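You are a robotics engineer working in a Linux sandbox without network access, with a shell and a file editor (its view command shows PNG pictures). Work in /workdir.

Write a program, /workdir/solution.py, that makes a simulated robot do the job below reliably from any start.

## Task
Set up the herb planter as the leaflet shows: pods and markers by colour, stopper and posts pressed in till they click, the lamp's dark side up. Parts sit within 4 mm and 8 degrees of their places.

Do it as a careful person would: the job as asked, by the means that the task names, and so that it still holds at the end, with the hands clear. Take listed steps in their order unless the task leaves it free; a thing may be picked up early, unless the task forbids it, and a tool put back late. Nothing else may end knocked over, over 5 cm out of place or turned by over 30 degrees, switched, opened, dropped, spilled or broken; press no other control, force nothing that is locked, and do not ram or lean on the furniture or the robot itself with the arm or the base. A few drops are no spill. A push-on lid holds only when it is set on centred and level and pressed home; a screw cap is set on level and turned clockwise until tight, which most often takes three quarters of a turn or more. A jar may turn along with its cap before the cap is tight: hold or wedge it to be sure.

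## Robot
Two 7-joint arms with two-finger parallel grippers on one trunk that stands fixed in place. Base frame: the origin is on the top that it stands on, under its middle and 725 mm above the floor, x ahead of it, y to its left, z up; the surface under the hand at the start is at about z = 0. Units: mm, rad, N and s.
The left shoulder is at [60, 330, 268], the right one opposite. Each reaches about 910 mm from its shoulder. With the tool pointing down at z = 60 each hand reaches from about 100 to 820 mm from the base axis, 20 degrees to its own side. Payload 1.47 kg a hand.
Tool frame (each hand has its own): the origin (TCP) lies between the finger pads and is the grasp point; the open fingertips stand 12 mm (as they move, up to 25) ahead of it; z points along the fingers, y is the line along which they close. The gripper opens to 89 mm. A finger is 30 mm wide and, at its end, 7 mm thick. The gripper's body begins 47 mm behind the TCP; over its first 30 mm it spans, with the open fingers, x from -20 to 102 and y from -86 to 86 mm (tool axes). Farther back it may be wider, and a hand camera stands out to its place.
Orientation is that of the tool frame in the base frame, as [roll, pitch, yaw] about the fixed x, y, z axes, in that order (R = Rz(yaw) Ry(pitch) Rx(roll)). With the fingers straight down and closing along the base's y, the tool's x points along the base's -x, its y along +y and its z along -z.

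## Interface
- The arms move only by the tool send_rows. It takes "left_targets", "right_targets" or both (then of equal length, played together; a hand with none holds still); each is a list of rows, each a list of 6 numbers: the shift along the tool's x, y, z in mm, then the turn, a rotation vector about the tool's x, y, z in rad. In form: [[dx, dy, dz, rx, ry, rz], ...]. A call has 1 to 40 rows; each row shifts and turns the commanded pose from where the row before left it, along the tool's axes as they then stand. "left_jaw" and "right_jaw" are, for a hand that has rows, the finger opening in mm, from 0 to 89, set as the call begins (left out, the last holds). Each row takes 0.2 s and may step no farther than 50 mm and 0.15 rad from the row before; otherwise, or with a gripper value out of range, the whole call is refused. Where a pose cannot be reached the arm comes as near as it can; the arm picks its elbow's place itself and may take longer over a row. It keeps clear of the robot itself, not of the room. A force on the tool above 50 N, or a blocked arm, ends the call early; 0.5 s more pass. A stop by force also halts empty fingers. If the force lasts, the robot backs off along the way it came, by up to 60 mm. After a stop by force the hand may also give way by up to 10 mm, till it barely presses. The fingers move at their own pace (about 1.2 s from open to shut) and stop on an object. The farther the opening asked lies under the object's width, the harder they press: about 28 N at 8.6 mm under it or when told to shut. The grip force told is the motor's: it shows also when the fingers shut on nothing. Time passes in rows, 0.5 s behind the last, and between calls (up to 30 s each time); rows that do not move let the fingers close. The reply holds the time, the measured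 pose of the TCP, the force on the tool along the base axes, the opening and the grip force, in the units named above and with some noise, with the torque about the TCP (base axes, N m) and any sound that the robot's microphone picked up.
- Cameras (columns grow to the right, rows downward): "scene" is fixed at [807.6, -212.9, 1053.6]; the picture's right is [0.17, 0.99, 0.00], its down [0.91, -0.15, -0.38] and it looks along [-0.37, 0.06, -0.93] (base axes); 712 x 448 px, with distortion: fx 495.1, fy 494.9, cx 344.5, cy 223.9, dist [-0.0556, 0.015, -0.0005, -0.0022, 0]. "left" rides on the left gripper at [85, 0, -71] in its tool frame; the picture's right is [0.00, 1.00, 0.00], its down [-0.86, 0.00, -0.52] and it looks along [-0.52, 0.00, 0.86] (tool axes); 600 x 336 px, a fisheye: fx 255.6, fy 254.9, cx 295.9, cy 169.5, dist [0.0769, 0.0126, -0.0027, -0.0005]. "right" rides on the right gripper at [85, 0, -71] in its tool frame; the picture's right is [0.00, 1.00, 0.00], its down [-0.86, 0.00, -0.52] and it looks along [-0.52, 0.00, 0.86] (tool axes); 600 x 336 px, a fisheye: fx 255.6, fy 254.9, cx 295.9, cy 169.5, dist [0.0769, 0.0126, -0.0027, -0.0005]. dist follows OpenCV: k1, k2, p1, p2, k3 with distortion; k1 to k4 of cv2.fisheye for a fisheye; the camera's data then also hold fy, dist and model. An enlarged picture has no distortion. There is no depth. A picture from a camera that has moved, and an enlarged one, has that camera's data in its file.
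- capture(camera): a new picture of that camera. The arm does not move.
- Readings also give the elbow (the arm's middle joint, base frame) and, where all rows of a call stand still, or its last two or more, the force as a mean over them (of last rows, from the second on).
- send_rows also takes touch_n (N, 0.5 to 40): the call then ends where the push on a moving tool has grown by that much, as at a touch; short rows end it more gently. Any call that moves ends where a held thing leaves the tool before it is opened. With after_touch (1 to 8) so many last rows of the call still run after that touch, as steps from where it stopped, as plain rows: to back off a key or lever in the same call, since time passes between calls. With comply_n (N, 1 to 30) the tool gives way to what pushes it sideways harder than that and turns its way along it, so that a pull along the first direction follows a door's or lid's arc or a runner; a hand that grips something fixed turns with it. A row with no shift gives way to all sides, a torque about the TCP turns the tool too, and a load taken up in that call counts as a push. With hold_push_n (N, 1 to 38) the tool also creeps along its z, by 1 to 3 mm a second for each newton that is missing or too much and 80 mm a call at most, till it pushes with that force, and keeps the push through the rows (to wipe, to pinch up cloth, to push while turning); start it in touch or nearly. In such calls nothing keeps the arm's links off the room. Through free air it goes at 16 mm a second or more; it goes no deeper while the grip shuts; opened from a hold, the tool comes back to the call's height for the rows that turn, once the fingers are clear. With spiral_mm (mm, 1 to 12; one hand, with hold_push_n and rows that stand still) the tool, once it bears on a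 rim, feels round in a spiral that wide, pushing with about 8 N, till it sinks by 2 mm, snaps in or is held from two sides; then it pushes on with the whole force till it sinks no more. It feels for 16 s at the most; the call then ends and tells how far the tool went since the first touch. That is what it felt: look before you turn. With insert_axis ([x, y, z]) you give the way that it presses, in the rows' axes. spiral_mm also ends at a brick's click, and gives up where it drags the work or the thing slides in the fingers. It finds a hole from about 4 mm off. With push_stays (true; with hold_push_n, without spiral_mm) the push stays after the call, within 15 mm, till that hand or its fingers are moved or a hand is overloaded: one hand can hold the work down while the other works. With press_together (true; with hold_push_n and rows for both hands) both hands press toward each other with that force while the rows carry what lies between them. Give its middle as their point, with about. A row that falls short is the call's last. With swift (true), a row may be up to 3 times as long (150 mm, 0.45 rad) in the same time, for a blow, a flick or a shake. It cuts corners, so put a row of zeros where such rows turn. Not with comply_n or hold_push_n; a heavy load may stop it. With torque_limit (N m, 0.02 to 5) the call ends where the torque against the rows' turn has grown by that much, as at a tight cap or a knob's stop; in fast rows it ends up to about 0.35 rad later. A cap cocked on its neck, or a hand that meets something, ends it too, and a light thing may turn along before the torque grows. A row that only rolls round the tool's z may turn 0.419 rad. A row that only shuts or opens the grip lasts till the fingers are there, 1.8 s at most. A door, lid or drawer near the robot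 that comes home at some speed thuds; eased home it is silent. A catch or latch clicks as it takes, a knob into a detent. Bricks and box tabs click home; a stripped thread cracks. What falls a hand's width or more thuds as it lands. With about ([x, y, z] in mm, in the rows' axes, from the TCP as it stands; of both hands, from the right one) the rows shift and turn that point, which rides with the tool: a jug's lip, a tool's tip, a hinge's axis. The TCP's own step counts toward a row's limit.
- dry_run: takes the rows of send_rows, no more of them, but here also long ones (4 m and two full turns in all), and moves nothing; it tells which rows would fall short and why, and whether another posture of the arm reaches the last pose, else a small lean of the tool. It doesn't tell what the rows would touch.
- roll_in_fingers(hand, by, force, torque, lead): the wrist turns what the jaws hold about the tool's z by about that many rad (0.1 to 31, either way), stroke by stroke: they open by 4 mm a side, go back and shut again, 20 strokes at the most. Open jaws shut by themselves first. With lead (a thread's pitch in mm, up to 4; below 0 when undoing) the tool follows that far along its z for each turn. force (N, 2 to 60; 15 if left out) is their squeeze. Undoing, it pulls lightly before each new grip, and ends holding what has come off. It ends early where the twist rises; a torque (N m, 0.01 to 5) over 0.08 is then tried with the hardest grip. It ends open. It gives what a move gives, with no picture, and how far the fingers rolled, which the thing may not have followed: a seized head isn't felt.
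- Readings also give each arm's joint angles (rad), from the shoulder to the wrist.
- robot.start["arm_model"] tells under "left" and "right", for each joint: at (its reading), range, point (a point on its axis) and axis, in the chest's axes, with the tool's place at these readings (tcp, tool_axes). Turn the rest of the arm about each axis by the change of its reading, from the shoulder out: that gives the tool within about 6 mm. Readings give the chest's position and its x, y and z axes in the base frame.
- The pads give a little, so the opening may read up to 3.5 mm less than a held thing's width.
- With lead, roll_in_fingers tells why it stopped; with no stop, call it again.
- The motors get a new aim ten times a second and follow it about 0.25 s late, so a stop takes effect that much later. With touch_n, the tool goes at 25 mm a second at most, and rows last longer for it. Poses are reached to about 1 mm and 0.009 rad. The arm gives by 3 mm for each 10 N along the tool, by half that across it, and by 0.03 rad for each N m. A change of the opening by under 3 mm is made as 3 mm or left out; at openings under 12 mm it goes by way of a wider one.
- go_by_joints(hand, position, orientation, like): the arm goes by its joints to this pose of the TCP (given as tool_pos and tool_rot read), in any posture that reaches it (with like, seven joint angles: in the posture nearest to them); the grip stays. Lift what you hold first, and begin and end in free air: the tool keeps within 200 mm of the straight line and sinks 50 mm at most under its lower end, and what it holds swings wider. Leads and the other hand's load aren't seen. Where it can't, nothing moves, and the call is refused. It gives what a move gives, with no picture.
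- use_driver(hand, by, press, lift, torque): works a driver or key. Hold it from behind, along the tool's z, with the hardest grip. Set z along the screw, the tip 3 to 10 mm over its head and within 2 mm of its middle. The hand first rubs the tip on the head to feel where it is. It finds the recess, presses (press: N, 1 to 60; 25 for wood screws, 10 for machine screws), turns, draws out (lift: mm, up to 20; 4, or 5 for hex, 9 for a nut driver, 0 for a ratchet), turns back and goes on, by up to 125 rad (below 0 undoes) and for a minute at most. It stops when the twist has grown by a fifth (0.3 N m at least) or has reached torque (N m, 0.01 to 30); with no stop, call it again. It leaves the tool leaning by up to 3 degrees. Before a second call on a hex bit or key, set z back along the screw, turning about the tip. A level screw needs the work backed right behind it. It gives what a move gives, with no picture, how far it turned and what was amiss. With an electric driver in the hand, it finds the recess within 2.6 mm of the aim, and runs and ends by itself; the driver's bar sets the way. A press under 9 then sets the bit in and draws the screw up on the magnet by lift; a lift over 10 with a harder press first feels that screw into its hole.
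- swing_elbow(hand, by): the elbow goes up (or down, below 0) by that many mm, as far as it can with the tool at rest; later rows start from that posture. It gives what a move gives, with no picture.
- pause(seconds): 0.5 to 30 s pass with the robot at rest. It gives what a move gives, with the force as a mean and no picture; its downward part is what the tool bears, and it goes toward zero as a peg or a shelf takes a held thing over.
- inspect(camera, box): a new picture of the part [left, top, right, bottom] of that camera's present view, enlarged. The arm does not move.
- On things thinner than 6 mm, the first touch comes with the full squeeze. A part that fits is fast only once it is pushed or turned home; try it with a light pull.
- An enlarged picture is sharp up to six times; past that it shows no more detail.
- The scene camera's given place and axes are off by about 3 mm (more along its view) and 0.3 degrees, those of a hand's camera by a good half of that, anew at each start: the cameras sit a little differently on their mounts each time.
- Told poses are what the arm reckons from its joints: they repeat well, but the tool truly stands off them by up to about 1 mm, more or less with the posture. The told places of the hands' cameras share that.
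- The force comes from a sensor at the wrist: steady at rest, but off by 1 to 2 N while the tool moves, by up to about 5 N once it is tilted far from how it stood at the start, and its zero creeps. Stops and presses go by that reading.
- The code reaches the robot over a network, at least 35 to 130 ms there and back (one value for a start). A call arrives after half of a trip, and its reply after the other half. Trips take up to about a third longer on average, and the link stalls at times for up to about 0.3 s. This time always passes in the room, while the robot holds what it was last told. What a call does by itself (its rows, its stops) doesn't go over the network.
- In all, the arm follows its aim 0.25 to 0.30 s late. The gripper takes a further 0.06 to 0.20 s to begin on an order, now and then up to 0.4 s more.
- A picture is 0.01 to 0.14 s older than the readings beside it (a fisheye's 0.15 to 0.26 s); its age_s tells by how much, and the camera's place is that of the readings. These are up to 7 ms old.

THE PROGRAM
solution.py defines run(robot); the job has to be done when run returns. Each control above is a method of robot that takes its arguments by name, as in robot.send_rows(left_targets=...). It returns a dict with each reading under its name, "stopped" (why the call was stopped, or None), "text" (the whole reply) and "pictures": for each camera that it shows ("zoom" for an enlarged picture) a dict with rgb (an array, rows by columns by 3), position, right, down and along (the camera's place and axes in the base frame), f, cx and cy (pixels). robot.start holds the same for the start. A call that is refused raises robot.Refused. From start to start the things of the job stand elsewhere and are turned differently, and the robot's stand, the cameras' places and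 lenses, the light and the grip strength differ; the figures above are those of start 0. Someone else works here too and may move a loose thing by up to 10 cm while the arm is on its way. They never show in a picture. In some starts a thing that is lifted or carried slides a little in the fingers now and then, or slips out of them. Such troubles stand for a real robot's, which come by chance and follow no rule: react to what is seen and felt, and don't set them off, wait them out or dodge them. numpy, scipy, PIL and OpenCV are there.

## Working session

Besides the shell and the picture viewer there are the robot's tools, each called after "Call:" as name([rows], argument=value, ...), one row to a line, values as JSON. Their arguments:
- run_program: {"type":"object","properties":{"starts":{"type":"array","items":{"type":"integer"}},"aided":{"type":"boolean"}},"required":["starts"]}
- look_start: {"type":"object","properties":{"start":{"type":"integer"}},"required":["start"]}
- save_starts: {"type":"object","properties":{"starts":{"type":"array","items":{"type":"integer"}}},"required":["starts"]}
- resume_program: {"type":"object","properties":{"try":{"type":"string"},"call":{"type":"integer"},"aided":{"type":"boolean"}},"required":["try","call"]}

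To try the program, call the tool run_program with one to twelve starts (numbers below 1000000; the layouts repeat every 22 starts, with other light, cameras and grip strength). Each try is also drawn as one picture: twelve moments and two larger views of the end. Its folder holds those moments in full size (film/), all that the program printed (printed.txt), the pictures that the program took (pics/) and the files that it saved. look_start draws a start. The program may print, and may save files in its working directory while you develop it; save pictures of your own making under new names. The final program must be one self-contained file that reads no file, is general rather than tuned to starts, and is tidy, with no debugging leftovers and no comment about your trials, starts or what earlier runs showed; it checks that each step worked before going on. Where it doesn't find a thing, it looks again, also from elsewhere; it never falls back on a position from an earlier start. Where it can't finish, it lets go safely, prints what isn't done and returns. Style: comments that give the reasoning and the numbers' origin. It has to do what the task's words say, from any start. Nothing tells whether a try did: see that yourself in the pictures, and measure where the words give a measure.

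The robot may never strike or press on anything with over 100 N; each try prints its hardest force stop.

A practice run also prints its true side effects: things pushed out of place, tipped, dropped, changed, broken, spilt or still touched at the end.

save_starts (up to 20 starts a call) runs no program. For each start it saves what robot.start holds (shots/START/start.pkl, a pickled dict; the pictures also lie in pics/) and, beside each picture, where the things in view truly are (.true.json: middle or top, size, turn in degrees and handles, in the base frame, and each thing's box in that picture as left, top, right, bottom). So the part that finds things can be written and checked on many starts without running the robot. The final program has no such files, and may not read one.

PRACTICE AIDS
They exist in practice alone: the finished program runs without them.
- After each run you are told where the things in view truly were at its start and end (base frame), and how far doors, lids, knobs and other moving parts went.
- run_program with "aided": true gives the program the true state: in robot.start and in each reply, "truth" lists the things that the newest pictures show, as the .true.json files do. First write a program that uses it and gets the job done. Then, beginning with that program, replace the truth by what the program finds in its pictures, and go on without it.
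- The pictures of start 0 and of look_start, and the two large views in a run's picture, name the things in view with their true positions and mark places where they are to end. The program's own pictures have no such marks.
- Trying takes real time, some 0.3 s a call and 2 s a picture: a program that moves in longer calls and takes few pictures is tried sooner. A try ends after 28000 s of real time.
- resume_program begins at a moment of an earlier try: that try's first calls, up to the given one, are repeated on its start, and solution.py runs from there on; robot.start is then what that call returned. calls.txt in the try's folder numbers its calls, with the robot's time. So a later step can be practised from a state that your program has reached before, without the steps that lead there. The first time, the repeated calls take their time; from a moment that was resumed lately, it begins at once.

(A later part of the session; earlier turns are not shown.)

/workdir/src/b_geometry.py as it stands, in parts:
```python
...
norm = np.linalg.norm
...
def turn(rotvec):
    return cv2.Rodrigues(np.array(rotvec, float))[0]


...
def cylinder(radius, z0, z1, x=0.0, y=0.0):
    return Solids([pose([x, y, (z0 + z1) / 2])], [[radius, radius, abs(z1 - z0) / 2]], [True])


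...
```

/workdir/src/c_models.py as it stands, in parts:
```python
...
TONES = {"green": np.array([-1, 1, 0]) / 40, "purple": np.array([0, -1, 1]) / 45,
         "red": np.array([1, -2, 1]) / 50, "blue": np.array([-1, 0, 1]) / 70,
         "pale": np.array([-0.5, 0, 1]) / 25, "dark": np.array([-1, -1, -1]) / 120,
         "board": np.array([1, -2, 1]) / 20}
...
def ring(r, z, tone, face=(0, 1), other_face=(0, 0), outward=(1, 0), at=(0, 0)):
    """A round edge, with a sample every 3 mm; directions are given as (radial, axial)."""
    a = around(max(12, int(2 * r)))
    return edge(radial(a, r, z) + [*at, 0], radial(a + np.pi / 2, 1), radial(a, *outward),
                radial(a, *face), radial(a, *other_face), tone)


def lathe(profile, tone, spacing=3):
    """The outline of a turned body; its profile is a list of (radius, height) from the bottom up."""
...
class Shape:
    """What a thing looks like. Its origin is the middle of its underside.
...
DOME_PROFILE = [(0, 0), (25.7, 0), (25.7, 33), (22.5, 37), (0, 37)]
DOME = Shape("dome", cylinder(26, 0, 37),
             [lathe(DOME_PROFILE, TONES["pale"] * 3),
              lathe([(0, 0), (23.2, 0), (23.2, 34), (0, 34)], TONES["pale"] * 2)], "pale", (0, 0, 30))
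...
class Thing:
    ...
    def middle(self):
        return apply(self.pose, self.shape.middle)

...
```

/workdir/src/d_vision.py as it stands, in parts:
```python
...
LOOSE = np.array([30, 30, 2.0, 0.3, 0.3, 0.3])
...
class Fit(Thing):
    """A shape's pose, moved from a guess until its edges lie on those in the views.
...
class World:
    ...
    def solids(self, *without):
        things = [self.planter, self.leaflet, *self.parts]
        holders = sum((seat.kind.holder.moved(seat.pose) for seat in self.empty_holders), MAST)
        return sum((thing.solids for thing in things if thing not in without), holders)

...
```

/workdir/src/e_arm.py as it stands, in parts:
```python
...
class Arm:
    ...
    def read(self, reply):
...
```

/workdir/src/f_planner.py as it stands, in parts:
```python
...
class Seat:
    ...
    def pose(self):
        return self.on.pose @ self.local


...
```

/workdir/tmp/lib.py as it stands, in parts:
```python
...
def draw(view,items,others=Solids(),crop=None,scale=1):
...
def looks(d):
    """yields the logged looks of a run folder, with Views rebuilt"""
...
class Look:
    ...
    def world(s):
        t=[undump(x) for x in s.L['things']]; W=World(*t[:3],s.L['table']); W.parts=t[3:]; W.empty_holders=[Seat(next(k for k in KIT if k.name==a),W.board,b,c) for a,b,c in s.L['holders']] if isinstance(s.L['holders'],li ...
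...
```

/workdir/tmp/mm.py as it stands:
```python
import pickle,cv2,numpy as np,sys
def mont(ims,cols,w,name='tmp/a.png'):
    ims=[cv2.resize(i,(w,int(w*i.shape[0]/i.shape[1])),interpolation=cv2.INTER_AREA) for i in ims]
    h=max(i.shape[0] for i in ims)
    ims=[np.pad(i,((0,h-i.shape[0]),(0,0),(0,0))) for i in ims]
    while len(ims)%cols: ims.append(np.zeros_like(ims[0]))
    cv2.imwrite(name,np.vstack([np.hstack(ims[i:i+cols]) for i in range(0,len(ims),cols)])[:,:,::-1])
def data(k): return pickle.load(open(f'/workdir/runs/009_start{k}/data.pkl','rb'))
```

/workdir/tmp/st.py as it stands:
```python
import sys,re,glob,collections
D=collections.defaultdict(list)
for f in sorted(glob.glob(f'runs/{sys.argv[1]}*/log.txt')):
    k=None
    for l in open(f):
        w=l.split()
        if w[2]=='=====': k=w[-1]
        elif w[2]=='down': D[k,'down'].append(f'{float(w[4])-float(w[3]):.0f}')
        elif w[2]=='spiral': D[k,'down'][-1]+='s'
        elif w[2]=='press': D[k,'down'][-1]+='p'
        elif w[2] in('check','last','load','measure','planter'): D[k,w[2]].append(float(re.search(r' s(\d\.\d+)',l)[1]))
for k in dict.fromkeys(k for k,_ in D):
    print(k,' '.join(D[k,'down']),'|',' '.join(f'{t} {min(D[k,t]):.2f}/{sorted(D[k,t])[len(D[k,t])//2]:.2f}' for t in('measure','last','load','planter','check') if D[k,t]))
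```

```bash
cd /workdir && ls; d=$(ls -d */023_*126* 2>/dev/null || ls -d 023_*126*); echo $d; cat tmp/lib.py; grep -n -E "DROP|TROUBLE|measure|CRASH|=====" $d/log.txt | tail -45 | cut -c1-220; tail -5 $d/printed.txt
```

```text
build.sh
dev
pics
runs
shots
solution.py
src
start0
tmp
runs/023_start126
import sys,glob,pickle,time
sys.path.insert(0,'/workdir/tmp')
from mm import *
for _f in sorted(glob.glob('/workdir/src/[a-z]_*.py')): exec(compile(open(_f).read(),_f,'exec'),globals())
np.set_printoptions(precision=2,suppress=True,linewidth=160)
def shape_of(n):
    w=n.split()
    if 'pod' in w: return PODS[w[0]]
    if 'marker' in w: return MARKERS[w[0]]
    return dict(planter=PLANTER,basket=BASKET,dome=DOME,lamp=LAMP,stopper=STOPPER,post=POST)[w[-1]]
def true_pose(t): return pose(list(t['centre'][:2])+[t['foot_top_z'][0] if 'foot_top_z' in t else 12],turn(np.radians(t.get('yaw',0))*Z))
def draw(view,items,others=Solids(),crop=None,scale=1):
    im=np.ascontiguousarray(view.image.clip(0,255).astype(np.uint8))
    im=cv2.resize(im,None,fx=scale,fy=scale,interpolation=cv2.INTER_CUBIC)
    for sh,T in items:
        p,a,o,c,n=view.offsets(sh,T,others,1.5)
        for uv,oo,cc in zip(view.pixels(p),o,c):
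            g=cc*np.exp(-.5*(oo/1.5/n)**2)
            cv2.circle(im,tuple((((uv+.5)*scale-.5)*16).astype(int)),20,(0,255,255) if g>.5 else (255,0,255),-1,cv2.LINE_AA,4)
    if crop is not None:
        u,v=(view.pixels(crop[0])*scale).astype(int); r=int(crop[1]/view.pixel_size(crop[0])*scale)
        im=cv2.getRectSubPix(im,(2*r,2*r),(float(u),float(v)))
    return im
sys.path.insert(0,'/workdir/dev'); import cam0
class FView(View):
    def __init__(s,p,*a): View.__init__(s,p,*a); s.p=dict(p)
    def pixels(s,P):
        s.p.update(position=s.eye,right=s.camera[:3,0],down=s.camera[:3,1],along=s.camera[:3,2]); return cam0.project(s.p,P)
def tune(make,params,cases,freedom,iters=4,reach=2.0):
    """cases: list of [views,pose,others]; joint fit of shape params"""
    names=list(params); p=np.array([params[n] for n in names],float)
    for it in range(iters):
        sh=make(**dict(zip(names,p))); dP=[]
        for i in range(len(p)):
            for e in (1e-4,-1e-4):
                q=p.copy(); q[i]+=e; s2=make(**dict(zip(names,q)))
                if s2.edges.shape==sh.edges.shape: break
            dP.append((s2.edges[:,0]-sh.edges[:,0])/e)
        dP=np.array(dP); H=np.eye(len(p))*.3; g=np.zeros(len(p)); sh_=[]
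        for c in cases:
            f=Fit(sh,c[1],c[0],c[2],freedom,reach=3); c[1]=T=f.pose; sh_.append(f.share); A=[];b=[];w=[]
            for v in c[0]:
                P,a,o,cl,n=v.offsets(sh,T,c[2],reach)
                if not len(P): continue
                idx=norm(apply(inverse(T),P)[:,None]-sh.edges[None,:,0],axis=2).argmin(1)
                A.append(np.c_[np.einsum('pnj,nj->np',dP[:,idx],a@T[:3,:3]),a,np.cross(P-apply(T,sh.middle),a)]);b.append(o);w.append(cl/n**2/(1+(o/1.2)**2)**2/4)
            if not A: continue
            A,b,w=map(np.concatenate,(A,b,w)); M=(A.T*w)@A; r=A.T@(w*b); m=len(p)
            K=M[:m,m:]@np.linalg.inv(M[m:,m:]+np.diag(1/np.array(freedom)**2)); H+=M[:m,:m]-K@M[m:,:m]; g+=r[:m]-K@r[m:]
        p+=np.linalg.solve(H,g)
    print(sh.name,len(cases),'share',np.round(np.percentile(sh_,[0,50,100]),2),' '.join(f'{n}={v:.2f}±{s:.2f}' for n,v,s in zip(names,p,np.sqrt(np.diag(np.linalg.inv(H))))))
    return sh
import json
def loadpic(f):
    j=json.load(open(f[:-4]+'.json')); j['rgb']=cv2.imread(f)[:,:,::-1]; return j
def undist(p):
    K=np.array([[p['f'],0,p['cx']],[0,p['fy'],p['cy']],[0,0,1]]); K2=K.copy(); K2[1,1]=p['f']
    q=dict(p); q['rgb']=cv2.undistort(np.ascontiguousarray(p['rgb']),K,np.array(p['dist']),None,K2); return q
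def report(W,truth):
    out=[]; left=list(W.parts)
    for t in truth:
        if t['name']=='herb planter': continue
        c=[p for p in left if p.kind is shape_of(t['name'])]
        p=min(c,key=lambda p:norm(p.middle-t['centre']),default=None)
        if p is None or norm(p.middle-t['centre'])>25: out.append(f"MISSED {t['name']} {t['centre']} tilt {t['tilt']}"); continue
        left.remove(p); e=norm(p.middle-t['centre'])
        if e>4 or abs(np.degrees(p.tilt)-t['tilt'])>5 or p.share<.65: out.append(f"{p.kind.name} e{e:.0f} tilt {np.degrees(p.tilt):.0f}/{t['tilt']} s{p.share:.2f}/{p.samples}")
    return '; '.join(out+[f"extra {p.kind.name} {apply(inverse(W.board.pose),p.middle).round()} t{p.tilt:.1f} s{p.share:.2f}/{p.samples}" for p in left])
def wire(im,view,solids,col=(0,0,255),scale=1):
    for T,h,r in zip(solids.poses,solids.half,solids.is_round):
        base=radial(around(24),1) if r else np.array([[1,1,0],[1,-1,0],[-1,-1,0],[-1,1,0]])
        lo,hi=[(view.pixels(apply(T,(base+z*Z)*h))*scale*16).clip(-1e6,1e6).astype(np.int32) for z in(-1,1)]
        cv2.polylines(im,[lo,hi]+([] if r else list(np.stack([lo,hi],1))),True,col,1,cv2.LINE_AA,4)
    return im
def why(P,a,T,op):
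    pts=gripper(round(max(op,a.opening)))[1]
    if a.load: pts=np.vstack([pts,apply(a.load_pose,a.load.kind.points)])
    S=P.obstacles(a)+P.ground(); S2=S.only(norm(S.poses[:,:2,3]-a.shoulder[:2],axis=1)>1)
    for nm,sh in (('up',a.shaft(a.aim,a.joints)),('down',a.shaft(T,a.posture(T)))):
        print('     ',nm,' '.join(f'{s.tool[2,3]:.0f}:{S.clearance(apply(s.tool,pts)):.0f}/{S2.clearance(a.links(s.joints),99)-48:.0f}/{s.joints[1]:.1f}' for s in sh))
def looks(d):
    """yields the logged looks of a run folder, with Views rebuilt"""
    import os
    calls=[l.split() for l in open(d+'/calls.log')]
    ns=[int(c[0]) for c in calls if c[2]=='inspect']; fs=sorted(glob.glob(d+'/pics/*zoom.png'),key=lambda f:int(os.path.basename(f).split('_')[0]))
    pic=dict(zip(ns,fs)); f=open(d+'/looks.pkl','rb'); out=[]
    while True:
        try: out.append(Look(pickle.load(f),pic))
        except EOFError: return out
SH={s.name:s for s in [PLANTER,BOARD,LEAFLET,*KIT]}
def undump(t): return Thing(SH[t[0]].with_holder if t[1] else SH[t[0]],t[2])
class Look:
    def __init__(s,L,pic): s.L,s.pic,s.tag,s.n=L,pic,L['tag'],L['views'][0][0]; s.fits=[undump(t) for t in L['fits']]; s.truth=L['truth']
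    def views(s):
        out=[]
        for n,cam,rs in s.L['views']:
            v=View(loadpic(s.pic[n]),np.eye(4),Solids(**rs)); v.camera=cam; out.append(v)
        return out
    def world(s):
        t=[undump(x) for x in s.L['things']]; W=World(*t[:3],s.L['table']); W.parts=t[3:]; W.empty_holders=[Seat(next(k for k in KIT if k.name==a),W.board,b,c) for a,b,c in s.L['holders']] if isinstance(s.L['holders'],list) else []; return W
class R_: pass
def planner_at(d,n):
    l=[l for l in looks(d) if l.n<=n][-1]; W=l.world(); r=R_(); r.start=pickle.load(open(f'shots/{int(d.split("start")[1])%22}/start.pkl','rb'))
    arms=[Arm(r,s) for s in('left','right')]
    for a,(s,T,lp,j,op) in zip(arms,l.L['arms']):
        a.tool,a.joints,a.opening=T,j,op; a.aim=a.rest if apart(T,a.rest)<3 else T
    P=Planner(W,arms); P.unseen=Solids(); return l,W,arms,P
5:52 58s ===== basket
7:57 88s measure basket s0.86/110 moved [-0.23 -1.43 -0. ] T[ 0.3 -0. -0. ] tilt 0/0
15:78 112s ===== basket
17:83 118s measure basket s0.90/110 moved [-0.45 -0.98 -0. ] T[ 0.3 -0.1 -0. ] tilt 0/0
25:104 141s ===== basket
26:113 152s measure basket s0.79/220 moved [ 0.03 -1.16 0.8 ] T[ 0.9 -0.2 0.5] tilt 26/27
28:117 158s measure basket s0.76/330 moved [ 0.14 -0.13 0.63] T[ 1.1 -0.3 1.2] tilt 30/27
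34:131 180s >> the right tool went since the first touch: [-1.0, -0.4, -14.9]|stopped in row 2 (right hand): it sank and bears again, or is held from two sides; the commanded pose is now the measured one
38:138 187s ===== green pod
40:142 191s measure green pod s0.86/84 moved [-0.45 -1.1 -0. ] T[-0.3 0.2 -0. ] tilt 0/0
48:160 211s ===== purple pod
50:165 218s measure purple pod s0.76/84 moved [ 0.21 -1.97 -0. ] T[-0.2 -0.1 -0. ] tilt 0/0
58:186 242s ===== red pod
60:191 248s measure red pod s0.88/84 moved [-0.07 -1.22 -0. ] T[-0.2 0.2 -0. ] tilt 0/0
68:212 274s ===== dome
70:217 279s measure dome s0.79/141 moved [ 0.38 -0.28 -0. ] T[ 0.6 0.7 -0.5] tilt 0/0
73:226 291s DROP dome [ 565.41 -106.79 138. ]
74:228 293s TROUBLE test drop
76:240 300s ===== dome
77:251 322s measure dome s0.70/283 moved [-0.26 -1.35 -0.01] T[ 0. -0.4 -0.5] tilt 0/0
79:256 329s measure dome s0.70/424 moved [ 0.06 -0.03 -0. ] T[ 0.1 -0.4 -0.5] tilt 0/0
88:287 367s ===== dome
89:299 382s measure dome s0.55/282 moved [-1.28 1.29 -4.67] T[-0.2 -0.8 4.3] tilt 7/180
91:308 395s measure dome s0.57/423 moved [ 0.03 -0.01 -0.33] T[-0.2 -0.8 4. ] tilt 0/180
110:340 460s TROUBLE the dome does not go in
112:349 465s ===== dome
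129:375 525s TROUBLE the dome does not go in
131:384 530s ===== dome
148:410 590s TROUBLE the dome does not go in
150:420 597s ===== dome
168:445 658s TROUBLE the dome does not go in
170:455 664s ===== dome
187:481 724s TROUBLE the dome does not go in
189:490 730s ===== dome
206:515 789s TROUBLE the dome does not go in
208:524 794s ===== dome
225:548 853s TROUBLE the dome does not go in
227:557 858s ===== dome
243:582 920s TROUBLE the dome does not go in
245:592 926s ===== dome
261:617 986s TROUBLE the dome does not go in
Setback: the dome does not go in.
Setback: the dome does not go in.
Setback: the dome does not go in.
Setback: the dome does not go in.
GAVE UP dome
```

```bash
cd /workdir && cat src/e_arm.py
```

```text
# ---------------------------------------------------------------------------------------- the arms

DOWN = np.diag([1.0, -1.0, -1.0])  # fingers straight down, the hand camera on the +x side

WRIST, WRIST_ASIDE = 247.0, 76.0  # in the arm's model, the wrist's hinge is so far behind the TCP and off its axis
POST_SLIDES = 28.0  # from about 25 N on, a pressed post slides so far through the fingers, up to the palm
Step = namedtuple("Step", "tool joints")


class Trouble(Exception):
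    """A step did not work; the job looks again and tries anew."""


def link_reach(opening):
    """A finger rides on two parallel 55 mm links: how far they reach outward and forward."""
    outward = opening / 2 - 9.0
    return outward, np.sqrt(55.0 ** 2 - outward ** 2)


def fingertip(opening):
    """How far the fingertips stand ahead of the TCP: 12 when open, 25 when nearly shut."""
    return link_reach(opening)[1] - 30.0


@lru_cache(None)
def gripper(opening):
    """The gripper's solids in the tool frame (measured in pictures of it) and points on their surface."""
    pad, tip = opening / 2, fingertip(opening)
    outward, forward = link_reach(opening)
    pivot = np.array([0, 35.0, -91.0])
    joint = pivot + [0, outward, forward]
    knuckle = pivot + turn(-0.38 * X) @ (joint - pivot) * 0.9
    finger = (box((-16, 16), (pad, pad + 7.5), (tip - 40, tip))
              + box((-9, 9), (pad + 7.5, pad + 14), (tip - 40, tip - 8))
              + box((-14, 14), (pad + 4, pad + 18), (tip - 54, tip - 40))
              + bar(joint, [0, pad + 11, tip - 46], 12, 7.5)
              + bar(knuckle - 0.2 * (joint - knuckle), joint, 7, 7.5) + bar(pivot, knuckle, 7, 7))
    fingers = finger + finger.moved(pose(R=turn(np.pi * Z)))
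    body = (box((-24, 30), (-52, 52), (-75, -47)) + box((-35, 36), (-51, 51), (-150, -75))
            + box((-57, -35), (-25, 25), (-122, -82)))
    camera = box((75, 109), (-13, 13), (-101, -67)) + bar([35, 0, -122], [85, 0, -88], 7, 6)
    points = np.vstack(fingers.surfaces(8) + (body + camera).surfaces(13))
    return fingers + body, points[points[:, 2] > -125]


class Arm:
    """One arm: its readings, a model that foretells its posture, and moves given as poses."""

    def __init__(self, robot, side):
        self.robot, self.side = robot, side
        model = robot.start["arm_model"][side]
        chest = np.array(robot.start["chest position"])
        self.at, self.range = np.array(model["at"]), np.array(model["range"])
        self.points, self.axes = np.array(model["point"]) + chest, unit(np.array(model["axis"]))
        self.tool_at = pose(model["tcp"] + chest, np.array(model["tool_axes"]).T)
        self.shoulder = self.points[0]
        self.limbs = [complex(z, x) for x, _, z in np.diff(self.forward(np.zeros(7))[1][[0, 3, 4]], axis=0)]
        self.mount_error = np.eye(4)  # how the camera truly sits, against where it is said to sit
        self.load, self.load_pose = None, None  # the part in the fingers, and its pose in the tool frame
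        self.clicks = 0  # how many it has heard
        self.read(robot.start)
        self.aim = self.tool  # the commanded pose, from which the next rows count
        self.idle_force = self.force  # what the sensor last read in free air
        self.camera = inverse(self.tool) @ camera_pose(robot.start["pictures"][side])
        # Out to the side, the hand hides nothing from the scene camera and clears the leaflet (270 mm high).
        outward = np.sign(self.shoulder[1])
        self.rest = pose([380, 560 * outward, 380], turn(0.3 * outward * Z) @ DOWN)
        self.column = cylinder(66, 0, 215, *self.shoulder[:2])
        # The robot will not let its arms come closer to each other than about 40 mm.
        self.resting_solids = self.solids(self.posture(self.rest), self.rest, radius=85)

    def read(self, reply):
        side = self.side
        roll, pitch, yaw = reply[side + "_tool_rot"]
        self.tool = pose(reply[side + "_tool_pos"], turn(yaw * Z) @ turn(pitch * Y) @ turn(roll * X))
        self.joints = np.array(reply[side + "_joint angles"])
        self.force = np.array(reply[side + "_contact_force"])
        self.opening, self.squeeze = reply[side + "_grip_width"], reply[side + "_grip_force"]
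        self.clicks += len(re.findall("heard:.*(snap|click)", reply["text"]))
        if self.load:
            self.load.pose = self.tool @ self.load_pose

    def forward(self, joints):
        """The tool's pose, and each joint's point and axis, for these joint angles."""
        R, t, points, axes = np.eye(3), np.zeros(3), [], []
        for point, axis, change in zip(self.points, self.axes, joints - self.at):
            points.append(R @ point + t)
            axes.append(R @ axis)
            R = R @ turn(axis * change)
            t = points[-1] - R @ point
        return pose(t, R) @ self.tool_at, np.array(points), np.array(axes)

    def follow(self, joints, goal):
        """The joints at `goal`, reached as the arm does it, by the least joint motion; None if out of reach."""
        for _ in range(30):
            T, points, axes = self.forward(joints)
            # Lengths are scaled by 300 mm so that they weigh about as much as angles.
            error = np.r_[(goal[:3, 3] - T[:3, 3]) / 300, rotvec(goal[:3, :3] @ T[:3, :3].T)]
            if norm(error) < 0.01:
                return joints if self.in_range(joints, 0.04) and joints[3] > 0.5 else None
            J = np.r_[np.cross(axes, T[:3, 3] - points).T / 300, axes.T]
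            step = J.T @ np.linalg.solve(J @ J.T + 1e-3 * np.eye(6), error)
            joints = joints + step * min(1.0, 0.5 / np.abs(step).max())
        return None

    def in_range(self, joints, margin):
        return ((joints > self.range[:, 0] + margin) & (joints < self.range[:, 1] - margin)).all()

    def posture(self, goal):
        """The joints for `goal` with the elbow above the line from shoulder to wrist; None if there are none."""
        (upper, fore), fingers = self.limbs, goal[:3, 2]
        behind = goal[:3, 3] - WRIST * fingers - self.shoulder
        hinge = unit(np.cross(Z, behind))
        for _ in range(4):  # the wrist's place and the direction of its hinge depend on each other
            wrist = behind + WRIST_ASIDE * unit(np.cross(hinge, fingers))
            target = complex(wrist[2], norm(wrist[:2]))  # height + i * radius, in the arm's upright plane
            stretch = (abs(target) ** 2 - abs(upper) ** 2 - abs(fore) ** 2) / (2 * abs(upper * fore))
            elbow = np.arccos(np.clip(stretch, -1, 1)) + np.angle(upper / fore)
            lift = np.angle(target / (upper + fore * np.exp(1j * elbow)))
            outward = unit(wrist * [1, 1, 0])
            forearm, level = np.cos(lift + elbow) * Z + np.sin(lift + elbow) * outward, np.cross(Z, outward)
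            bend = np.cross(forearm, fingers)
            hinge = unit(np.sign(bend @ hinge) * bend + 0.1 * level)  # the hinge of a straight wrist stays level
        if stretch > 0.96 or target.imag < 200:  # nearly stretched or folded, the arm gets slow and inexact
            return None
        sense = self.axes[0][2]  # the two arms' rolling joints count in opposite senses
        joints = np.array([sense * heading(wrist), lift, 0, elbow, sense * angle_about(forearm, level, hinge),
                           angle_about(hinge, forearm, fingers), 0])
        joints[6] = sense * angle_about(fingers, self.forward(joints)[0][:3, 0], goal[:3, 0])
        joints = self.follow(joints, goal)
        return joints if joints is not None and self.in_range(joints, 0.2) and abs(joints[2]) < 0.5 else None

    def links(self, joints):
        """Centres of balls of 48 mm radius that fill the links, with the housings beside joints 2, 4 and 6."""
        T, p, a = self.forward(joints)
        share = np.linspace(0, 1, 6)[:, None]
        forearm_end = p[4] + a[4] * ((p[3] - p[4]) @ a[4])
        upper, fore = p[1] + share * (p[2] - p[1]), p[4] + share * (forearm_end - p[4])
        wrist = T[:3, 3] - np.array([[160], [205], [250]]) * T[:3, 2]
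        housings = [middle + side * out for side in (-1, 1) for middle, out in
                    ((upper[1], 55 * a[1]), (p[3], 55 * a[3]), (fore[4], 40 * a[3]), (p[5], 40 * a[5]))]
        return np.vstack([upper[1:], fore, wrist, housings])

    def solids(self, joints, tool, radius=50):
        balls = [cylinder(radius, z - 0.9 * radius, z + 0.9 * radius, x, y) for x, y, z in self.links(joints)]
        return sum(balls, self.column + gripper(round(self.opening))[0].moved(tool))

    def send(self, path, jaw=None, **options):
        """Plays a list of poses as rows, 40 to a call, and returns the last reply."""
        path = [T for A, B in zip([self.aim, *path], path) for T in between(A, B, 49, 0.149)]
        for first in range(0, len(path), 40):
            poses = path[first:first + 40]
            steps = [inverse(A) @ B for A, B in zip([self.aim, *poses], poses)]
            options[self.side + "_targets"] = [np.r_[T[:3, 3], rotvec(T[:3, :3])].round(6).tolist() for T in steps]
            if jaw is not None:
                options[self.side + "_jaw"] = float(jaw)
            reply = self.robot.send_rows(**options)
            self.read(reply)
            fell_short = "out of reach" in reply["text"]
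            self.aim = self.tool if reply["stopped"] or fell_short else poses[-1]
            if fell_short:
                raise Trouble(f"the {self.side} hand fell short of its aim")
            if reply["stopped"]:
                break
        return reply

    def move(self, goal, jaw=None, step=30, **options):
        return self.send(between(self.aim, goal, step), jaw, **options)

    def set_fingers(self, opening):
        self.send([self.aim], opening)

    def settle(self, goal, points):
        """The joints stick, which leaves the tool up to 1 mm off. Nudges it till these points of it are in place."""
        for _ in range(3):
            if norm(apply(goal, points) - apply(self.tool, points), axis=1).max() < 0.55:
                break
            self.move(goal @ inverse(self.tool) @ self.aim)

    @property
    def push(self):
        return self.force - self.idle_force

    def nudge(self, up):
        """Under load the arm bends outward, which would jam a part or drag the planter; so the aim gives way."""
        return self.move(shifted(self.aim, 0.2 * self.push * [1, 1, 0] + up * Z))

    def press_till_click(self):
        """A push fit takes up to 35 N. The arm gives by 0.3 mm for each newton, and stops at 50 N."""
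        clicks, start = self.clicks, self.tool
        for _ in range(36):
            if self.clicks > clicks or norm(self.push) > 42 or apart(self.tool, start) > POST_SLIDES + 3:
                break
            if self.nudge(-min(2, 0.3 * (45 - self.push[2])))["stopped"]:
                break
            log('   nudge', self.tool[:3, 3], self.push)  #DEV
        self.ease_off()

    def ease_off(self):
        """Takes the push away, so that the arm does not spring when the fingers open."""
        for _ in range(12):
            if self.push[2] < 2 and norm(self.push[:2]) < 2:
                break
            self.nudge(np.clip(0.3 * self.push[2], 0, 3))
            log('   ease', self.tool[:3, 3], self.push)  #DEV
        self.aim = self.tool

    def feel_for_hole(self):
        self.send([self.aim] * 2, hold_push_n=8, spiral_mm=4, insert_axis=(-self.aim[2, :3]).tolist())
        self.aim = self.tool
        self.ease_off()

    def shaft(self, T, joints):
        """Steps straight up from pose T, as far as the arm gets or there can be need."""
        steps = []
        while joints is not None and not (steps and T[2, 3] > 470):
            steps.append(Step(T, joints))
            T = shifted(T, 35 * Z)
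            joints = self.follow(joints, T)
        return steps

    def across(self, first, last):
        """Steps of about a row's length from one step to another, in which all joints turn evenly."""
        coarse = [self.forward(joints)[0] for joints in np.linspace(first.joints, last.joints, 5)]
        length = max(max(apart(A, B) / 44, norm(rotvec(A[:3, :3].T @ B[:3, :3])) / 0.13)
                     for A, B in zip(coarse, coarse[1:]))
        inner = np.linspace(first.joints, last.joints, int(4 * length) + 2)[1:-1]
        return [Step(self.forward(joints)[0], joints) for joints in inner] + [last]

    def keeps_posture(self, joints, steps):
        """Whether rows along the steps, in which the arm picks its own joint angles, stay close to theirs."""
        for step in steps:
            joints = self.follow(joints, step.tool)
            if joints is None or np.abs(joints - step.joints).max() > (0.6 if self.load else 0.1):
                return False
        return True

    def go_by_joints(self, steps):
        """Goes to the last of the steps by the joints; where the robot refuses that, in two halves."""
        tool, joints = steps[-1]
        angles = [np.arctan2(tool[2, 1], tool[2, 2]), np.arctan2(-tool[2, 0], norm(tool[:2, 0])), heading(tool[:, 0])]
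        try:
            reply = self.robot.go_by_joints(hand=self.side, position=tool[:3, 3].tolist(),
                                            orientation=[float(a) for a in angles], like=joints.tolist())
        except self.robot.Refused:
            log('refused', len(steps), tool[:3, 3], joints)  #DEV
            if len(steps) == 1:
                raise
            self.go_by_joints(steps[:len(steps) // 2])
            return self.go_by_joints(steps[len(steps) // 2:])
        self.read(reply)
        self.aim = self.tool if reply["stopped"] else tool
        self.expect_free(reply)

    def expect_free(self, reply):
        if reply["stopped"]:
            raise Trouble(f"the {self.side} hand was stopped on its way")

    def travel(self, rise, across, descent, jaw=None):
        """Goes up, across and down. Rows are gentler on a load, but going by the joints sets the posture right."""
        rows = rise[1:] + across + descent[1:]
        if not self.keeps_posture(rise[-1].joints, across + descent):
            self.expect_free(self.send([step.tool for step in rise], jaw))
            # Over a dozen steps the joints' way is straight enough for the robot to take it as it is.
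            for first in range(0, len(across), 12):
                self.go_by_joints(across[first:first + 12])
            rows = descent[1:]
        if rows:
            self.expect_free(self.send([step.tool for step in rows], jaw))
        goal = descent[-1].tool
        if apart(self.tool, goal) > 3:  # after a stop the robot's aim can differ from the one kept here
            self.aim = self.tool
            self.expect_free(self.move(goal))
        self.aim, self.idle_force = goal, self.force
```

```bash
cd /workdir && cat > tmp/d6.py <<'E'
exec(open('tmp/lib.py').read())
d='runs/023_start126'
l=[l for l in looks(d) if l.tag=='measure' and 285<l.n<300][0]
views=l.views(); W=l.world(); f=l.fits[0]
print(l.n,f.middle,[t for t in l.truth if 'dome' in t['name']])
part=min(W.parts,key=lambda p:norm(p.middle-f.middle)); others=W.solids(part)
ims=[]
for tilt in (0,np.pi):
    R=turn(tilt*X); 
    for dz in (0,12):
        T=pose([*f.middle[:2],dz+(37 if tilt else 0)],R)
        g=Fit(DOME,T,views,others,LOOSE); print(tilt,dz,g.share,g.samples,g.evidence,g.merit,g.middle,g.tilt)
    ims+=[draw(v,[(DOME,g.pose)],others,(g.middle,50),2) for v in views]
ims+=[draw(v,[],others,(g.middle,50),2) for v in views]
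mont(ims,2,450,'tmp/o.png')
E
grep -n "def mont" -A8 tmp/mm.py; python3 tmp/d6.py; cat dev/drop.py
```

```text
2:def mont(ims,cols,w,name='tmp/a.png'):
3-    ims=[cv2.resize(i,(w,int(w*i.shape[0]/i.shape[1])),interpolation=cv2.INTER_AREA) for i in ims]
4-    h=max(i.shape[0] for i in ims)
5-    ims=[np.pad(i,((0,h-i.shape[0]),(0,0),(0,0))) for i in ims]
6-    while len(ims)%cols: ims.append(np.zeros_like(ims[0]))
7-    cv2.imwrite(name,np.vstack([np.hstack(ims[i:i+cols]) for i in range(0,len(ims),cols)])[:,:,::-1])
8-def data(k): return pickle.load(open(f'/workdir/runs/009_start{k}/data.pkl','rb'))
293 [ 675.76 -103.81   23.3 ] [{'name': 'seedling dome', 'centre': [335.0, 244.0, 26.0], 'size': [52.0, 52.0, 37.0], 'yaw': -146.0, 'tilt': 20, 'foot_top_z': [-3.0, 56.0]}, {'name': 'seedling dome', 'centre': [542.0, -120.0, 91.0], 'size': [52.0, 52.0, 37.0], 'yaw': 133.0, 'tilt': 0, 'foot_top_z': [72.0, 109.0]}, {'name': 'seedling dome', 'centre': [676.0, -103.0, 19.0], 'size': [52.0, 52.0, 37.0], 'yaw': 107.0, 'tilt': 180, 'foot_top_z': [0.0, 37.0]}]
0 0 0.61109749742688 282 31.32949427438018 31.32949427438018 [ 675.74 -104.11   23.06] 0.019250825093675938
0 12 0.6187656438739754 283 33.610677216335034 33.610677216335034 [ 675.71 -104.01   23.73] 0.011326011381753659
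3.141592653589793 0 0.617748889680226 282 33.205186889823715 -2.957568888086115 [ 675.68 -104.03   18.99] 3.1324058668004082
3.141592653589793 12 0.5219003375443366 282 6.1758951875029595 -29.371679050827893 [ 675.84 -104.66   19.08] 3.0893259270539817
# practice only: lets go of some parts on the way, to try the recovery
DROP = dict(WORDS)
_travel = Arm.travel; RNG = [None]; DONE = set()
def _t(self, rise, across, descent, jaw=None):
    if RNG[0] is None: RNG[0] = np.random.default_rng(int(np.sum(self.robot.start['pictures']['scene']['rgb'], dtype=np.int64)))
    rng = RNG[0]
    if self.load:
        w = self.load.kind.name.split()[-1]
        if w not in DONE and rng.random() < DROP.get(w, 0):
            DONE.add(w); rows = [s.tool for s in rise + across]
            n = int(rng.integers(1, min(len(rows), 10) + 1))
            self.send(rows[:n]); log('DROP', w, self.load.middle)
            o = self.opening
            self.set_fingers(min(89, o + 8)); self.set_fingers(0)
            raise Trouble('test drop')
    return _travel(self, rise, across, descent, jaw)
Arm.travel = _t
def _run(robot):
    job = Job(robot); job.insist(job.survey)
    for s in job.steps:
        if not job.insist(job.fill, s): log('GAVE UP', s.kind.name); print('GAVE UP', s.kind.name); break
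    job.insist(job.withdraw)
```

View /workdir/tmp/o.png

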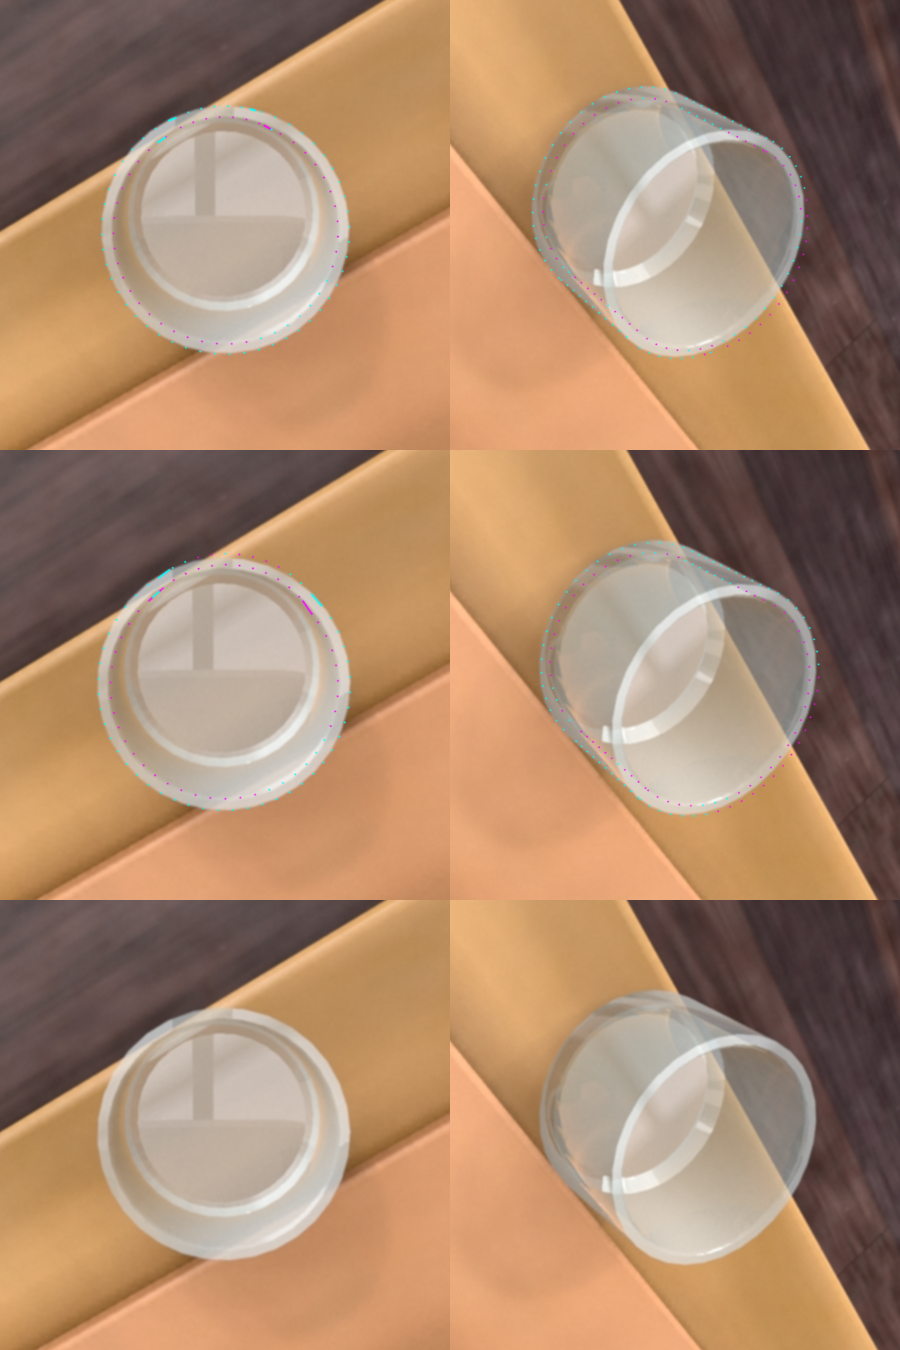

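```bash
cd /workdir && cat > tmp/d6.py <<'E'
exec(open('tmp/lib.py').read())
def dome(k):
    D=Shape("dome", cylinder(26, 0, 37),[lathe(DOME_PROFILE, TONES["pale"] * 3),lathe([(0, 0), (23.2, 0), (23.2, 34), (0, 34)], TONES["pale"] * 2),
     ring(25.7,0,-TONES["dark"]*k,face=(0,-1)),ring(23.2,0,TONES["dark"]*k,face=(0,-1))], "pale", (0, 0, 30))
    return D
Ds=[dome(2),dome(4)]
for d in ['runs/023_start126']+sorted(glob.glob('runs/020_*'))+sorted(glob.glob('runs/021_*')):
  for l in looks(d):
    if l.tag!='measure' or l.fits[0].kind is not DOME: continue
    views=l.views(); W=l.world(); f=l.fits[0]
    part=min(W.parts,key=lambda p:norm(p.middle-f.middle)); others=W.solids(part)
    t=min([t for t in l.truth if 'dome' in t['name']],key=lambda t:norm(f.middle-t['centre']),default=None)
    out=f"{d[5:]} {l.n} v{len(views)} true tilt {t and t['tilt']} seen {np.degrees(f.tilt):.0f}"
    for D in Ds:
        out+=' |'
        for T in (f.pose,f.pose@pose(37*Z,turn(np.pi*X))):
            g=Fit(D,T,views,others,LOOSE); out+=f' s{g.share:.2f}/{g.samples} e{g.evidence:.0f} m{g.merit:.0f};'
    print(out)
E
python3 tmp/d6.py
```

```text
023_start126 217 v1 true tilt 0 seen 0 | s0.81/143 e44 m44; s0.61/238 e26 m-5; | s0.81/143 e44 m44; s0.64/238 e33 m2;
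023_start126 246 v2 true tilt 0 seen 0 | s0.73/282 e64 m64; s0.42/476 e-36 m-91; | s0.73/282 e64 m64; s0.44/476 e-29 m-83;
023_start126 256 v3 true tilt 0 seen 0 | s0.72/423 e93 m93; s0.45/714 e-35 m-112; | s0.72/423 e93 m93; s0.46/714 e-26 m-104;
023_start126 293 v2 true tilt 180 seen 7 | s0.61/282 e30 m30; s0.67/476 e80 m25; | s0.61/282 e30 m30; s0.70/454 e89 m35;
023_start126 308 v3 true tilt 180 seen 0 | s0.56/424 e27 m27; s0.62/692 e83 m5; | s0.56/424 e27 m27; s0.64/692 e96 m18;
020_start111 231 v1 true tilt 0 seen 0 | s0.78/142 e39 m39; s0.55/238 e12 m-19; | s0.78/142 e39 m39; s0.61/238 e27 m-4;
020_start111 268 v1 true tilt 0 seen 0 | s0.84/143 e48 m48; s0.60/238 e23 m-8; | s0.84/143 e48 m48; s0.64/238 e33 m3;
020_start111 307 v2 true tilt 23 seen 23 | s0.60/282 e28 m28; s0.40/477 e-47 m-95; | s0.60/282 e28 m28; s0.42/477 e-36 m-84;
020_start111 318 v3 true tilt 23 seen 23 | s0.65/379 e58 m58; s0.42/671 e-54 m-120; | s0.65/379 e58 m58; s0.45/671 e-34 m-100;
020_start112 272 v1 true tilt 0 seen 0 | s0.83/141 e47 m47; s0.57/238 e17 m-14; | s0.83/141 e47 m47; s0.61/238 e27 m-4;
020_start112 305 v1 true tilt 0 seen 0 | s0.76/143 e37 m37; s0.55/238 e12 m-19; | s0.76/143 e37 m37; s0.57/238 e18 m-13;
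020_start112 339 v1 true tilt 0 seen 47 | s0.47/76 e-2 m-3; s0.35/124 e-19 m-35; | s0.47/76 e-2 m-3; s0.35/126 e-19 m-35;
020_start112 354 v1 true tilt 0 seen 0 | s0.88/141 e53 m53; s0.59/238 e21 m-10; | s0.88/141 e53 m53; s0.61/238 e26 m-6;
020_start115 243 v1 true tilt 0 seen 0 | s0.79/142 e41 m41; s0.58/238 e20 m-11; | s0.79/142 e41 m41; s0.61/238 e26 m-5;
020_start115 277 v1 true tilt 0 seen 0 | s0.82/143 e46 m46; s0.58/238 e19 m-12; | s0.82/143 e46 m46; s0.60/238 e25 m-6;
020_start115 313 v1 true tilt 0 seen 0 | s0.81/142 e44 m44; s0.59/238 e22 m-9; | s0.81/142 e44 m44; s0.63/238 e31 m0;
020_start118 214 v1 true tilt 0 seen 0 | s0.79/143 e42 m42; s0.57/238 e17 m-14; | s0.79/143 e42 m42; s0.60/238 e25 m-6;
020_start118 247 v1 true tilt 0 seen 0 | s0.78/141 e40 m40; s0.53/238 e6 m-25; | s0.78/141 e40 m40; s0.57/238 e16 m-15;
020_start118 283 v2 true tilt 27 seen 30 | s0.61/281 e30 m30; s0.34/477 e-76 m-123; | s0.61/281 e30 m30; s0.37/477 e-60 m-107;
020_start118 293 v3 true tilt 27 seen 29 | s0.65/378 e56 m56; s0.47/670 e-22 m-83; | s0.65/378 e56 m56; s0.48/669 e-11 m-72;
020_start119 261 v1 true tilt 0 seen 0 | s0.82/143 e46 m46; s0.56/238 e15 m-15; | s0.82/143 e46 m46; s0.62/238 e28 m-3;
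020_start119 295 v2 true tilt 22 seen 22 | s0.60/282 e30 m30; s0.42/477 e-38 m-87; | s0.60/282 e30 m30; s0.43/476 e-31 m-80;
020_start119 305 v3 true tilt 22 seen 22 | s0.65/423 e62 m62; s0.42/715 e-54 m-126; | s0.65/423 e62 m62; s0.43/715 e-50 m-120;
020_start119 339 v2 true tilt 24 seen 27 | s0.69/237 e45 m45; s0.52/433 e10 m-32; | s0.69/237 e45 m45; s0.56/455 e25 m-18;
020_start119 348 v3 true tilt 24 seen 26 | s0.74/335 e81 m81; s0.57/626 e41 m-18; | s0.74/335 e81 m81; s0.60/626 e61 m2;
020_start9 255 v1 true tilt 0 seen 0 | s0.81/141 e43 m43; s0.53/238 e6 m-25; | s0.81/141 e43 m43; s0.56/238 e15 m-16;
020_start9 291 v2 true tilt 22 seen 20 | s0.60/281 e28 m28; s0.37/477 e-60 m-110; | s0.60/281 e28 m28; s0.43/477 e-33 m-82;
020_start9 301 v2 true tilt 24 seen 21 | s0.65/283 e44 m44; s0.44/432 e-24 m-67; | s0.65/283 e44 m44; s0.49/432 e-5 m-48;
020_start9 311 v3 true tilt 24 seen 24 | s0.73/379 e86 m86; s0.47/670 e-21 m-83; | s0.73/379 e86 m86; s0.51/670 e7 m-56;
020_start9 351 v2 true tilt 22 seen 22 | s0.61/281 e31 m31; s0.37/477 e-64 m-113; | s0.61/281 e31 m31; s0.43/475 e-31 m-79;
020_start9 362 v3 true tilt 22 seen 22 | s0.65/423 e65 m65; s0.42/715 e-60 m-131; | s0.65/423 e65 m65; s0.43/715 e-47 m-117;
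021_start121 265 v1 true tilt 0 seen 0 | s0.69/141 e27 m27; s0.50/238 e-1 m-31; | s0.69/141 e27 m27; s0.54/238 e9 m-22;
021_start121 294 v1 true tilt 0 seen 0 | s0.73/141 e33 m33; s0.51/238 e3 m-28; | s0.73/141 e33 m33; s0.58/238 e18 m-12;
021_start121 327 v2 true tilt 23 seen 23 | s0.67/238 e40 m40; s0.41/433 e-41 m-82; | s0.67/238 e40 m40; s0.48/432 e-7 m-50;
021_start121 337 v3 true tilt 23 seen 20 | s0.68/379 e68 m68; s0.45/670 e-34 m-98; | s0.68/379 e68 m68; s0.47/670 e-17 m-81;
021_start124 226 v2 true tilt 19 seen 19 | s0.64/282 e41 m41; s0.44/476 e-28 m-77; | s0.64/282 e41 m41; s0.48/476 e-11 m-60;
021_start124 236 v1 true tilt 0 seen 0 | s0.77/141 e37 m37; s0.55/238 e12 m-19; | s0.77/141 e37 m37; s0.57/238 e16 m-15;
021_start124 270 v2 true tilt 19 seen 19 | s0.64/282 e40 m40; s0.43/477 e-32 m-82; | s0.64/282 e40 m40; s0.46/477 e-18 m-67;
021_start124 280 v3 true tilt 19 seen 19 | s0.65/424 e63 m63; s0.43/714 e-53 m-123; | s0.65/424 e63 m63; s0.46/715 e-29 m-100;
021_start124 310 v2 true tilt 0 seen 0 | s0.79/270 e78 m78; s0.59/465 e41 m-13; | s0.79/270 e78 m78; s0.61/463 e52 m-2;
021_start124 320 v3 true tilt 0 seen 0 | s0.79/411 e119 m119; s0.59/702 e66 m-12; | s0.79/411 e119 m119; s0.60/698 e72 m-4;
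021_start124 358 v2 true tilt 16 seen 15 | s0.68/283 e50 m50; s0.43/476 e-33 m-82; | s0.68/283 e50 m50; s0.49/476 e-3 m-52;
021_start124 367 v3 true tilt 16 seen 15 | s0.69/425 e82 m82; s0.50/714 e1 m-71; | s0.69/425 e82 m82; s0.51/714 e8 m-63;
021_start125 253 v1 true tilt 0 seen 0 | s0.80/143 e42 m42; s0.62/238 e28 m-3; | s0.80/143 e42 m42; s0.65/238 e36 m5;
021_start125 286 v1 true tilt 0 seen 0 | s0.83/143 e47 m47; s0.56/238 e15 m-16; | s0.83/143 e47 m47; s0.61/238 e26 m-5;
021_start125 322 v2 true tilt 20 seen 20 | s0.60/282 e28 m28; s0.42/477 e-40 m-89; | s0.60/282 e28 m28; s0.45/477 e-26 m-75;
021_start125 333 v3 true tilt 20 seen 20 | s0.60/422 e43 m43; s0.42/715 e-55 m-129; | s0.60/422 e43 m43; s0.41/713 e-61 m-132;
021_start126 248 v1 true tilt 0 seen 0 | s0.81/144 e45 m45; s0.59/238 e22 m-9; | s0.81/144 e45 m45; s0.63/238 e30 m-1;
021_start126 284 v2 true tilt 20 seen 21 | s0.67/282 e47 m47; s0.45/476 e-24 m-71; | s0.67/282 e47 m47; s0.50/476 e-1 m-47;
021_start126 296 v3 true tilt 20 seen 21 | s0.68/423 e74 m74; s0.45/714 e-39 m-106; | s0.68/423 e74 m74; s0.47/714 e-23 m-90;
021_start126 332 v1 true tilt 0 seen 0 | s0.73/141 e32 m32; s0.51/238 e2 m-28; | s0.73/141 e32 m32; s0.54/238 e9 m-22;
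```

```bash
cd /workdir && d=runs/023_start126; tail -22 $d/log.txt | cut -c1-200; tail -8 $d/calls.log | cut -c1-200; cat tmp/ed.py; python3 tmp/st.py 020 | tail -40
```

```text
592 926s again dome e24 tilt 64/20; stopper e1 tilt 17/0; dome e2 tilt 1/180; post [386. 149. 79.] t0.0
592 926s ===== dome
595 933s load s0.70/63 change 0.25 was T[-0.3 -0.4 2.3] tilt 0/180 now T[-0.3 -0.3 2.2] tilt 0/180
596 933s planter s0.95/107 [ 0.36 0.24 -0.05] T[1. 0.2 0.1] tilt 0/0 dyaw 0.1
601 939s down 0.00 21.77 True [0.4 0. 1.9] T[ 0. -0. 2.4] tilt 0/180
603 958s >> the right tool went since the first touch: [0.1, 0.8, -0.3]
604 958s ease [543.3 -48.8 129.5] [-0.1 0.1 5.4]
605 959s ease [543.1 -48.9 129.7] [0.7 0.5 3.4]
606 960s ease [542.7 -49.1 129.8] [0.8 0.6 2.8]
607 961s ease [542.6 -49.2 130. ] [0.4 0.3 1.6]
607 961s spiral 21.67 [0.6 0.2 1.4] [ 0.57 0.15 21.67]
610 980s >> the right tool went since the first touch: [0.5, 0.9, -0.4]
611 981s ease [542.9 -48.3 129.4] [0.5 0.3 4.7]
612 982s ease [542.3 -48.6 129.8] [0.7 0.6 3.2]
613 983s ease [542.2 -48.7 130. ] [0.2 0.2 1.7]
613 983s spiral 21.67 [0.4 0.1 1.5] [ 1.02 0.39 21.67]
616 985s planter s0.95/99 [-0.08 -0.13 0. ] T[0.9 0. 0.1] tilt 0/0 dyaw 0.1
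617 986s TROUBLE the dome does not go in
617 986s GAVE UP dome
621 991s load s0.58/131 change 0.74 was T[-0.1 -0.6 1.5] tilt 0/179 now T[-0.3 -0.8 2. ] tilt 0/179
626 998s down 0.00 -1.47 True [ 0. -0.2 0.8] T[-0.5 0.1 2.5] tilt 0/178
632 1008s END real 2173.66 cpu 65.20
625 996.8 send_rows {'right_targets': 1} 
626 998.4 send_rows {'touch_n': 3, 'right_targets': 4} stopped in row 4 (right hand): the force on the tool changed by as much as was asked; the commanded pose now lies on the row's line, as far along
627 999.5 pause {'seconds': 0.6} 
628 1000.7 send_rows {'right_targets': 1, 'right_jaw': 60.0} 
629 1002.2 send_rows {'right_targets': 4} 
630 1004.1 send_rows {'right_targets': 2} 
631 1005.7 go_by_joints {'hand': 'right', 'position': [517.86, -490.11, 339.25], 'orientation': [3.11, 0.01, -0.0], 'like': [-0.37, 0.02, 0.06, 1.69, -0.04, 1.43, -0.31]} 
632 1007.7 go_by_joints {'hand': 'right', 'position': [380.0, -560.0, 380.0], 'orientation': [3.14, -0.0, -0.3], 'like': [-0.62, -0.27, 0.0, 1.88, 0.0, 1.53, -0.32]} 
F={k:'src/'+v+'.py' for k,v in dict(a='a_head',b='b_geometry',c='c_models',d='d_vision',e='e_arm',f='f_planner',g='g_job').items()}
def sub(f,a,b):
    f=F.get(f,f); s=open(f).read(); assert s.count(a)==1,(f,s.count(a),a); open(f,'w').write(s.replace(a,b))
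def cut(f,a,b,new=''):
    """replace from marker a up to (not including) marker b (None: end of file)"""
    f=F.get(f,f); s=open(f).read(); assert s.count(a)==1,(f,s.count(a),a); i=s.index(a); j=len(s) if b is None else s.index(b,i+1); open(f,'w').write(s[:i]+new+s[j:])
basket -1 13s 13s 17s 1 -1 -0 0 0 18s 17s 0 17s -0 0 1 -0 -1 -1 0 1 | measure 0.77/0.84 last 0.71/0.81 load 0.58/0.67 planter 0.80/0.92 check 0.65/0.87
pod -0 -0 -0 -1 -0 -0 -1 -1 -1 0 -0 0 0 -0 -0 -0 -0 0 | measure 0.66/0.78 last 0.00/0.79 load 0.67/0.72 planter 0.84/0.93 check 0.83/0.87
dome -1 0 0 -0 -0 -0 -0 -0 -1 -1 -1 -0 -0 -0 13s -1 -0 -1 | measure 0.37/0.73 last 0.60/0.74 load 0.78/0.90 planter 0.86/0.95 check 0.81/0.85
marker -0 -0 -0 -0 -0 -0 -0 -0 -0 -0 -0 2 0 -0 -0 -0 0 0 | measure 0.63/0.74 last 0.57/0.72 load 0.59/0.66 planter 0.93/0.99 check 0.54/0.84
stopper 1p 1p 1p 6sp 1p -2 5s | measure 0.51/0.84 last 0.00/0.59 load 0.50/0.56 planter 0.93/0.96 check 0.79/0.80
post 1p 1p 1p 1p 1p 1p 0p 0p 1p 2p 0p 1p | measure 0.49/0.65 last 0.54/0.63 load 0.71/0.79 planter 0.88/0.97 check 0.74/0.81
lamp 0 -0 0 12s 0 8s | measure 0.95/0.99 last 0.99/0.99 load 0.91/0.92 planter 0.56/0.92 check 0.89/0.91
```

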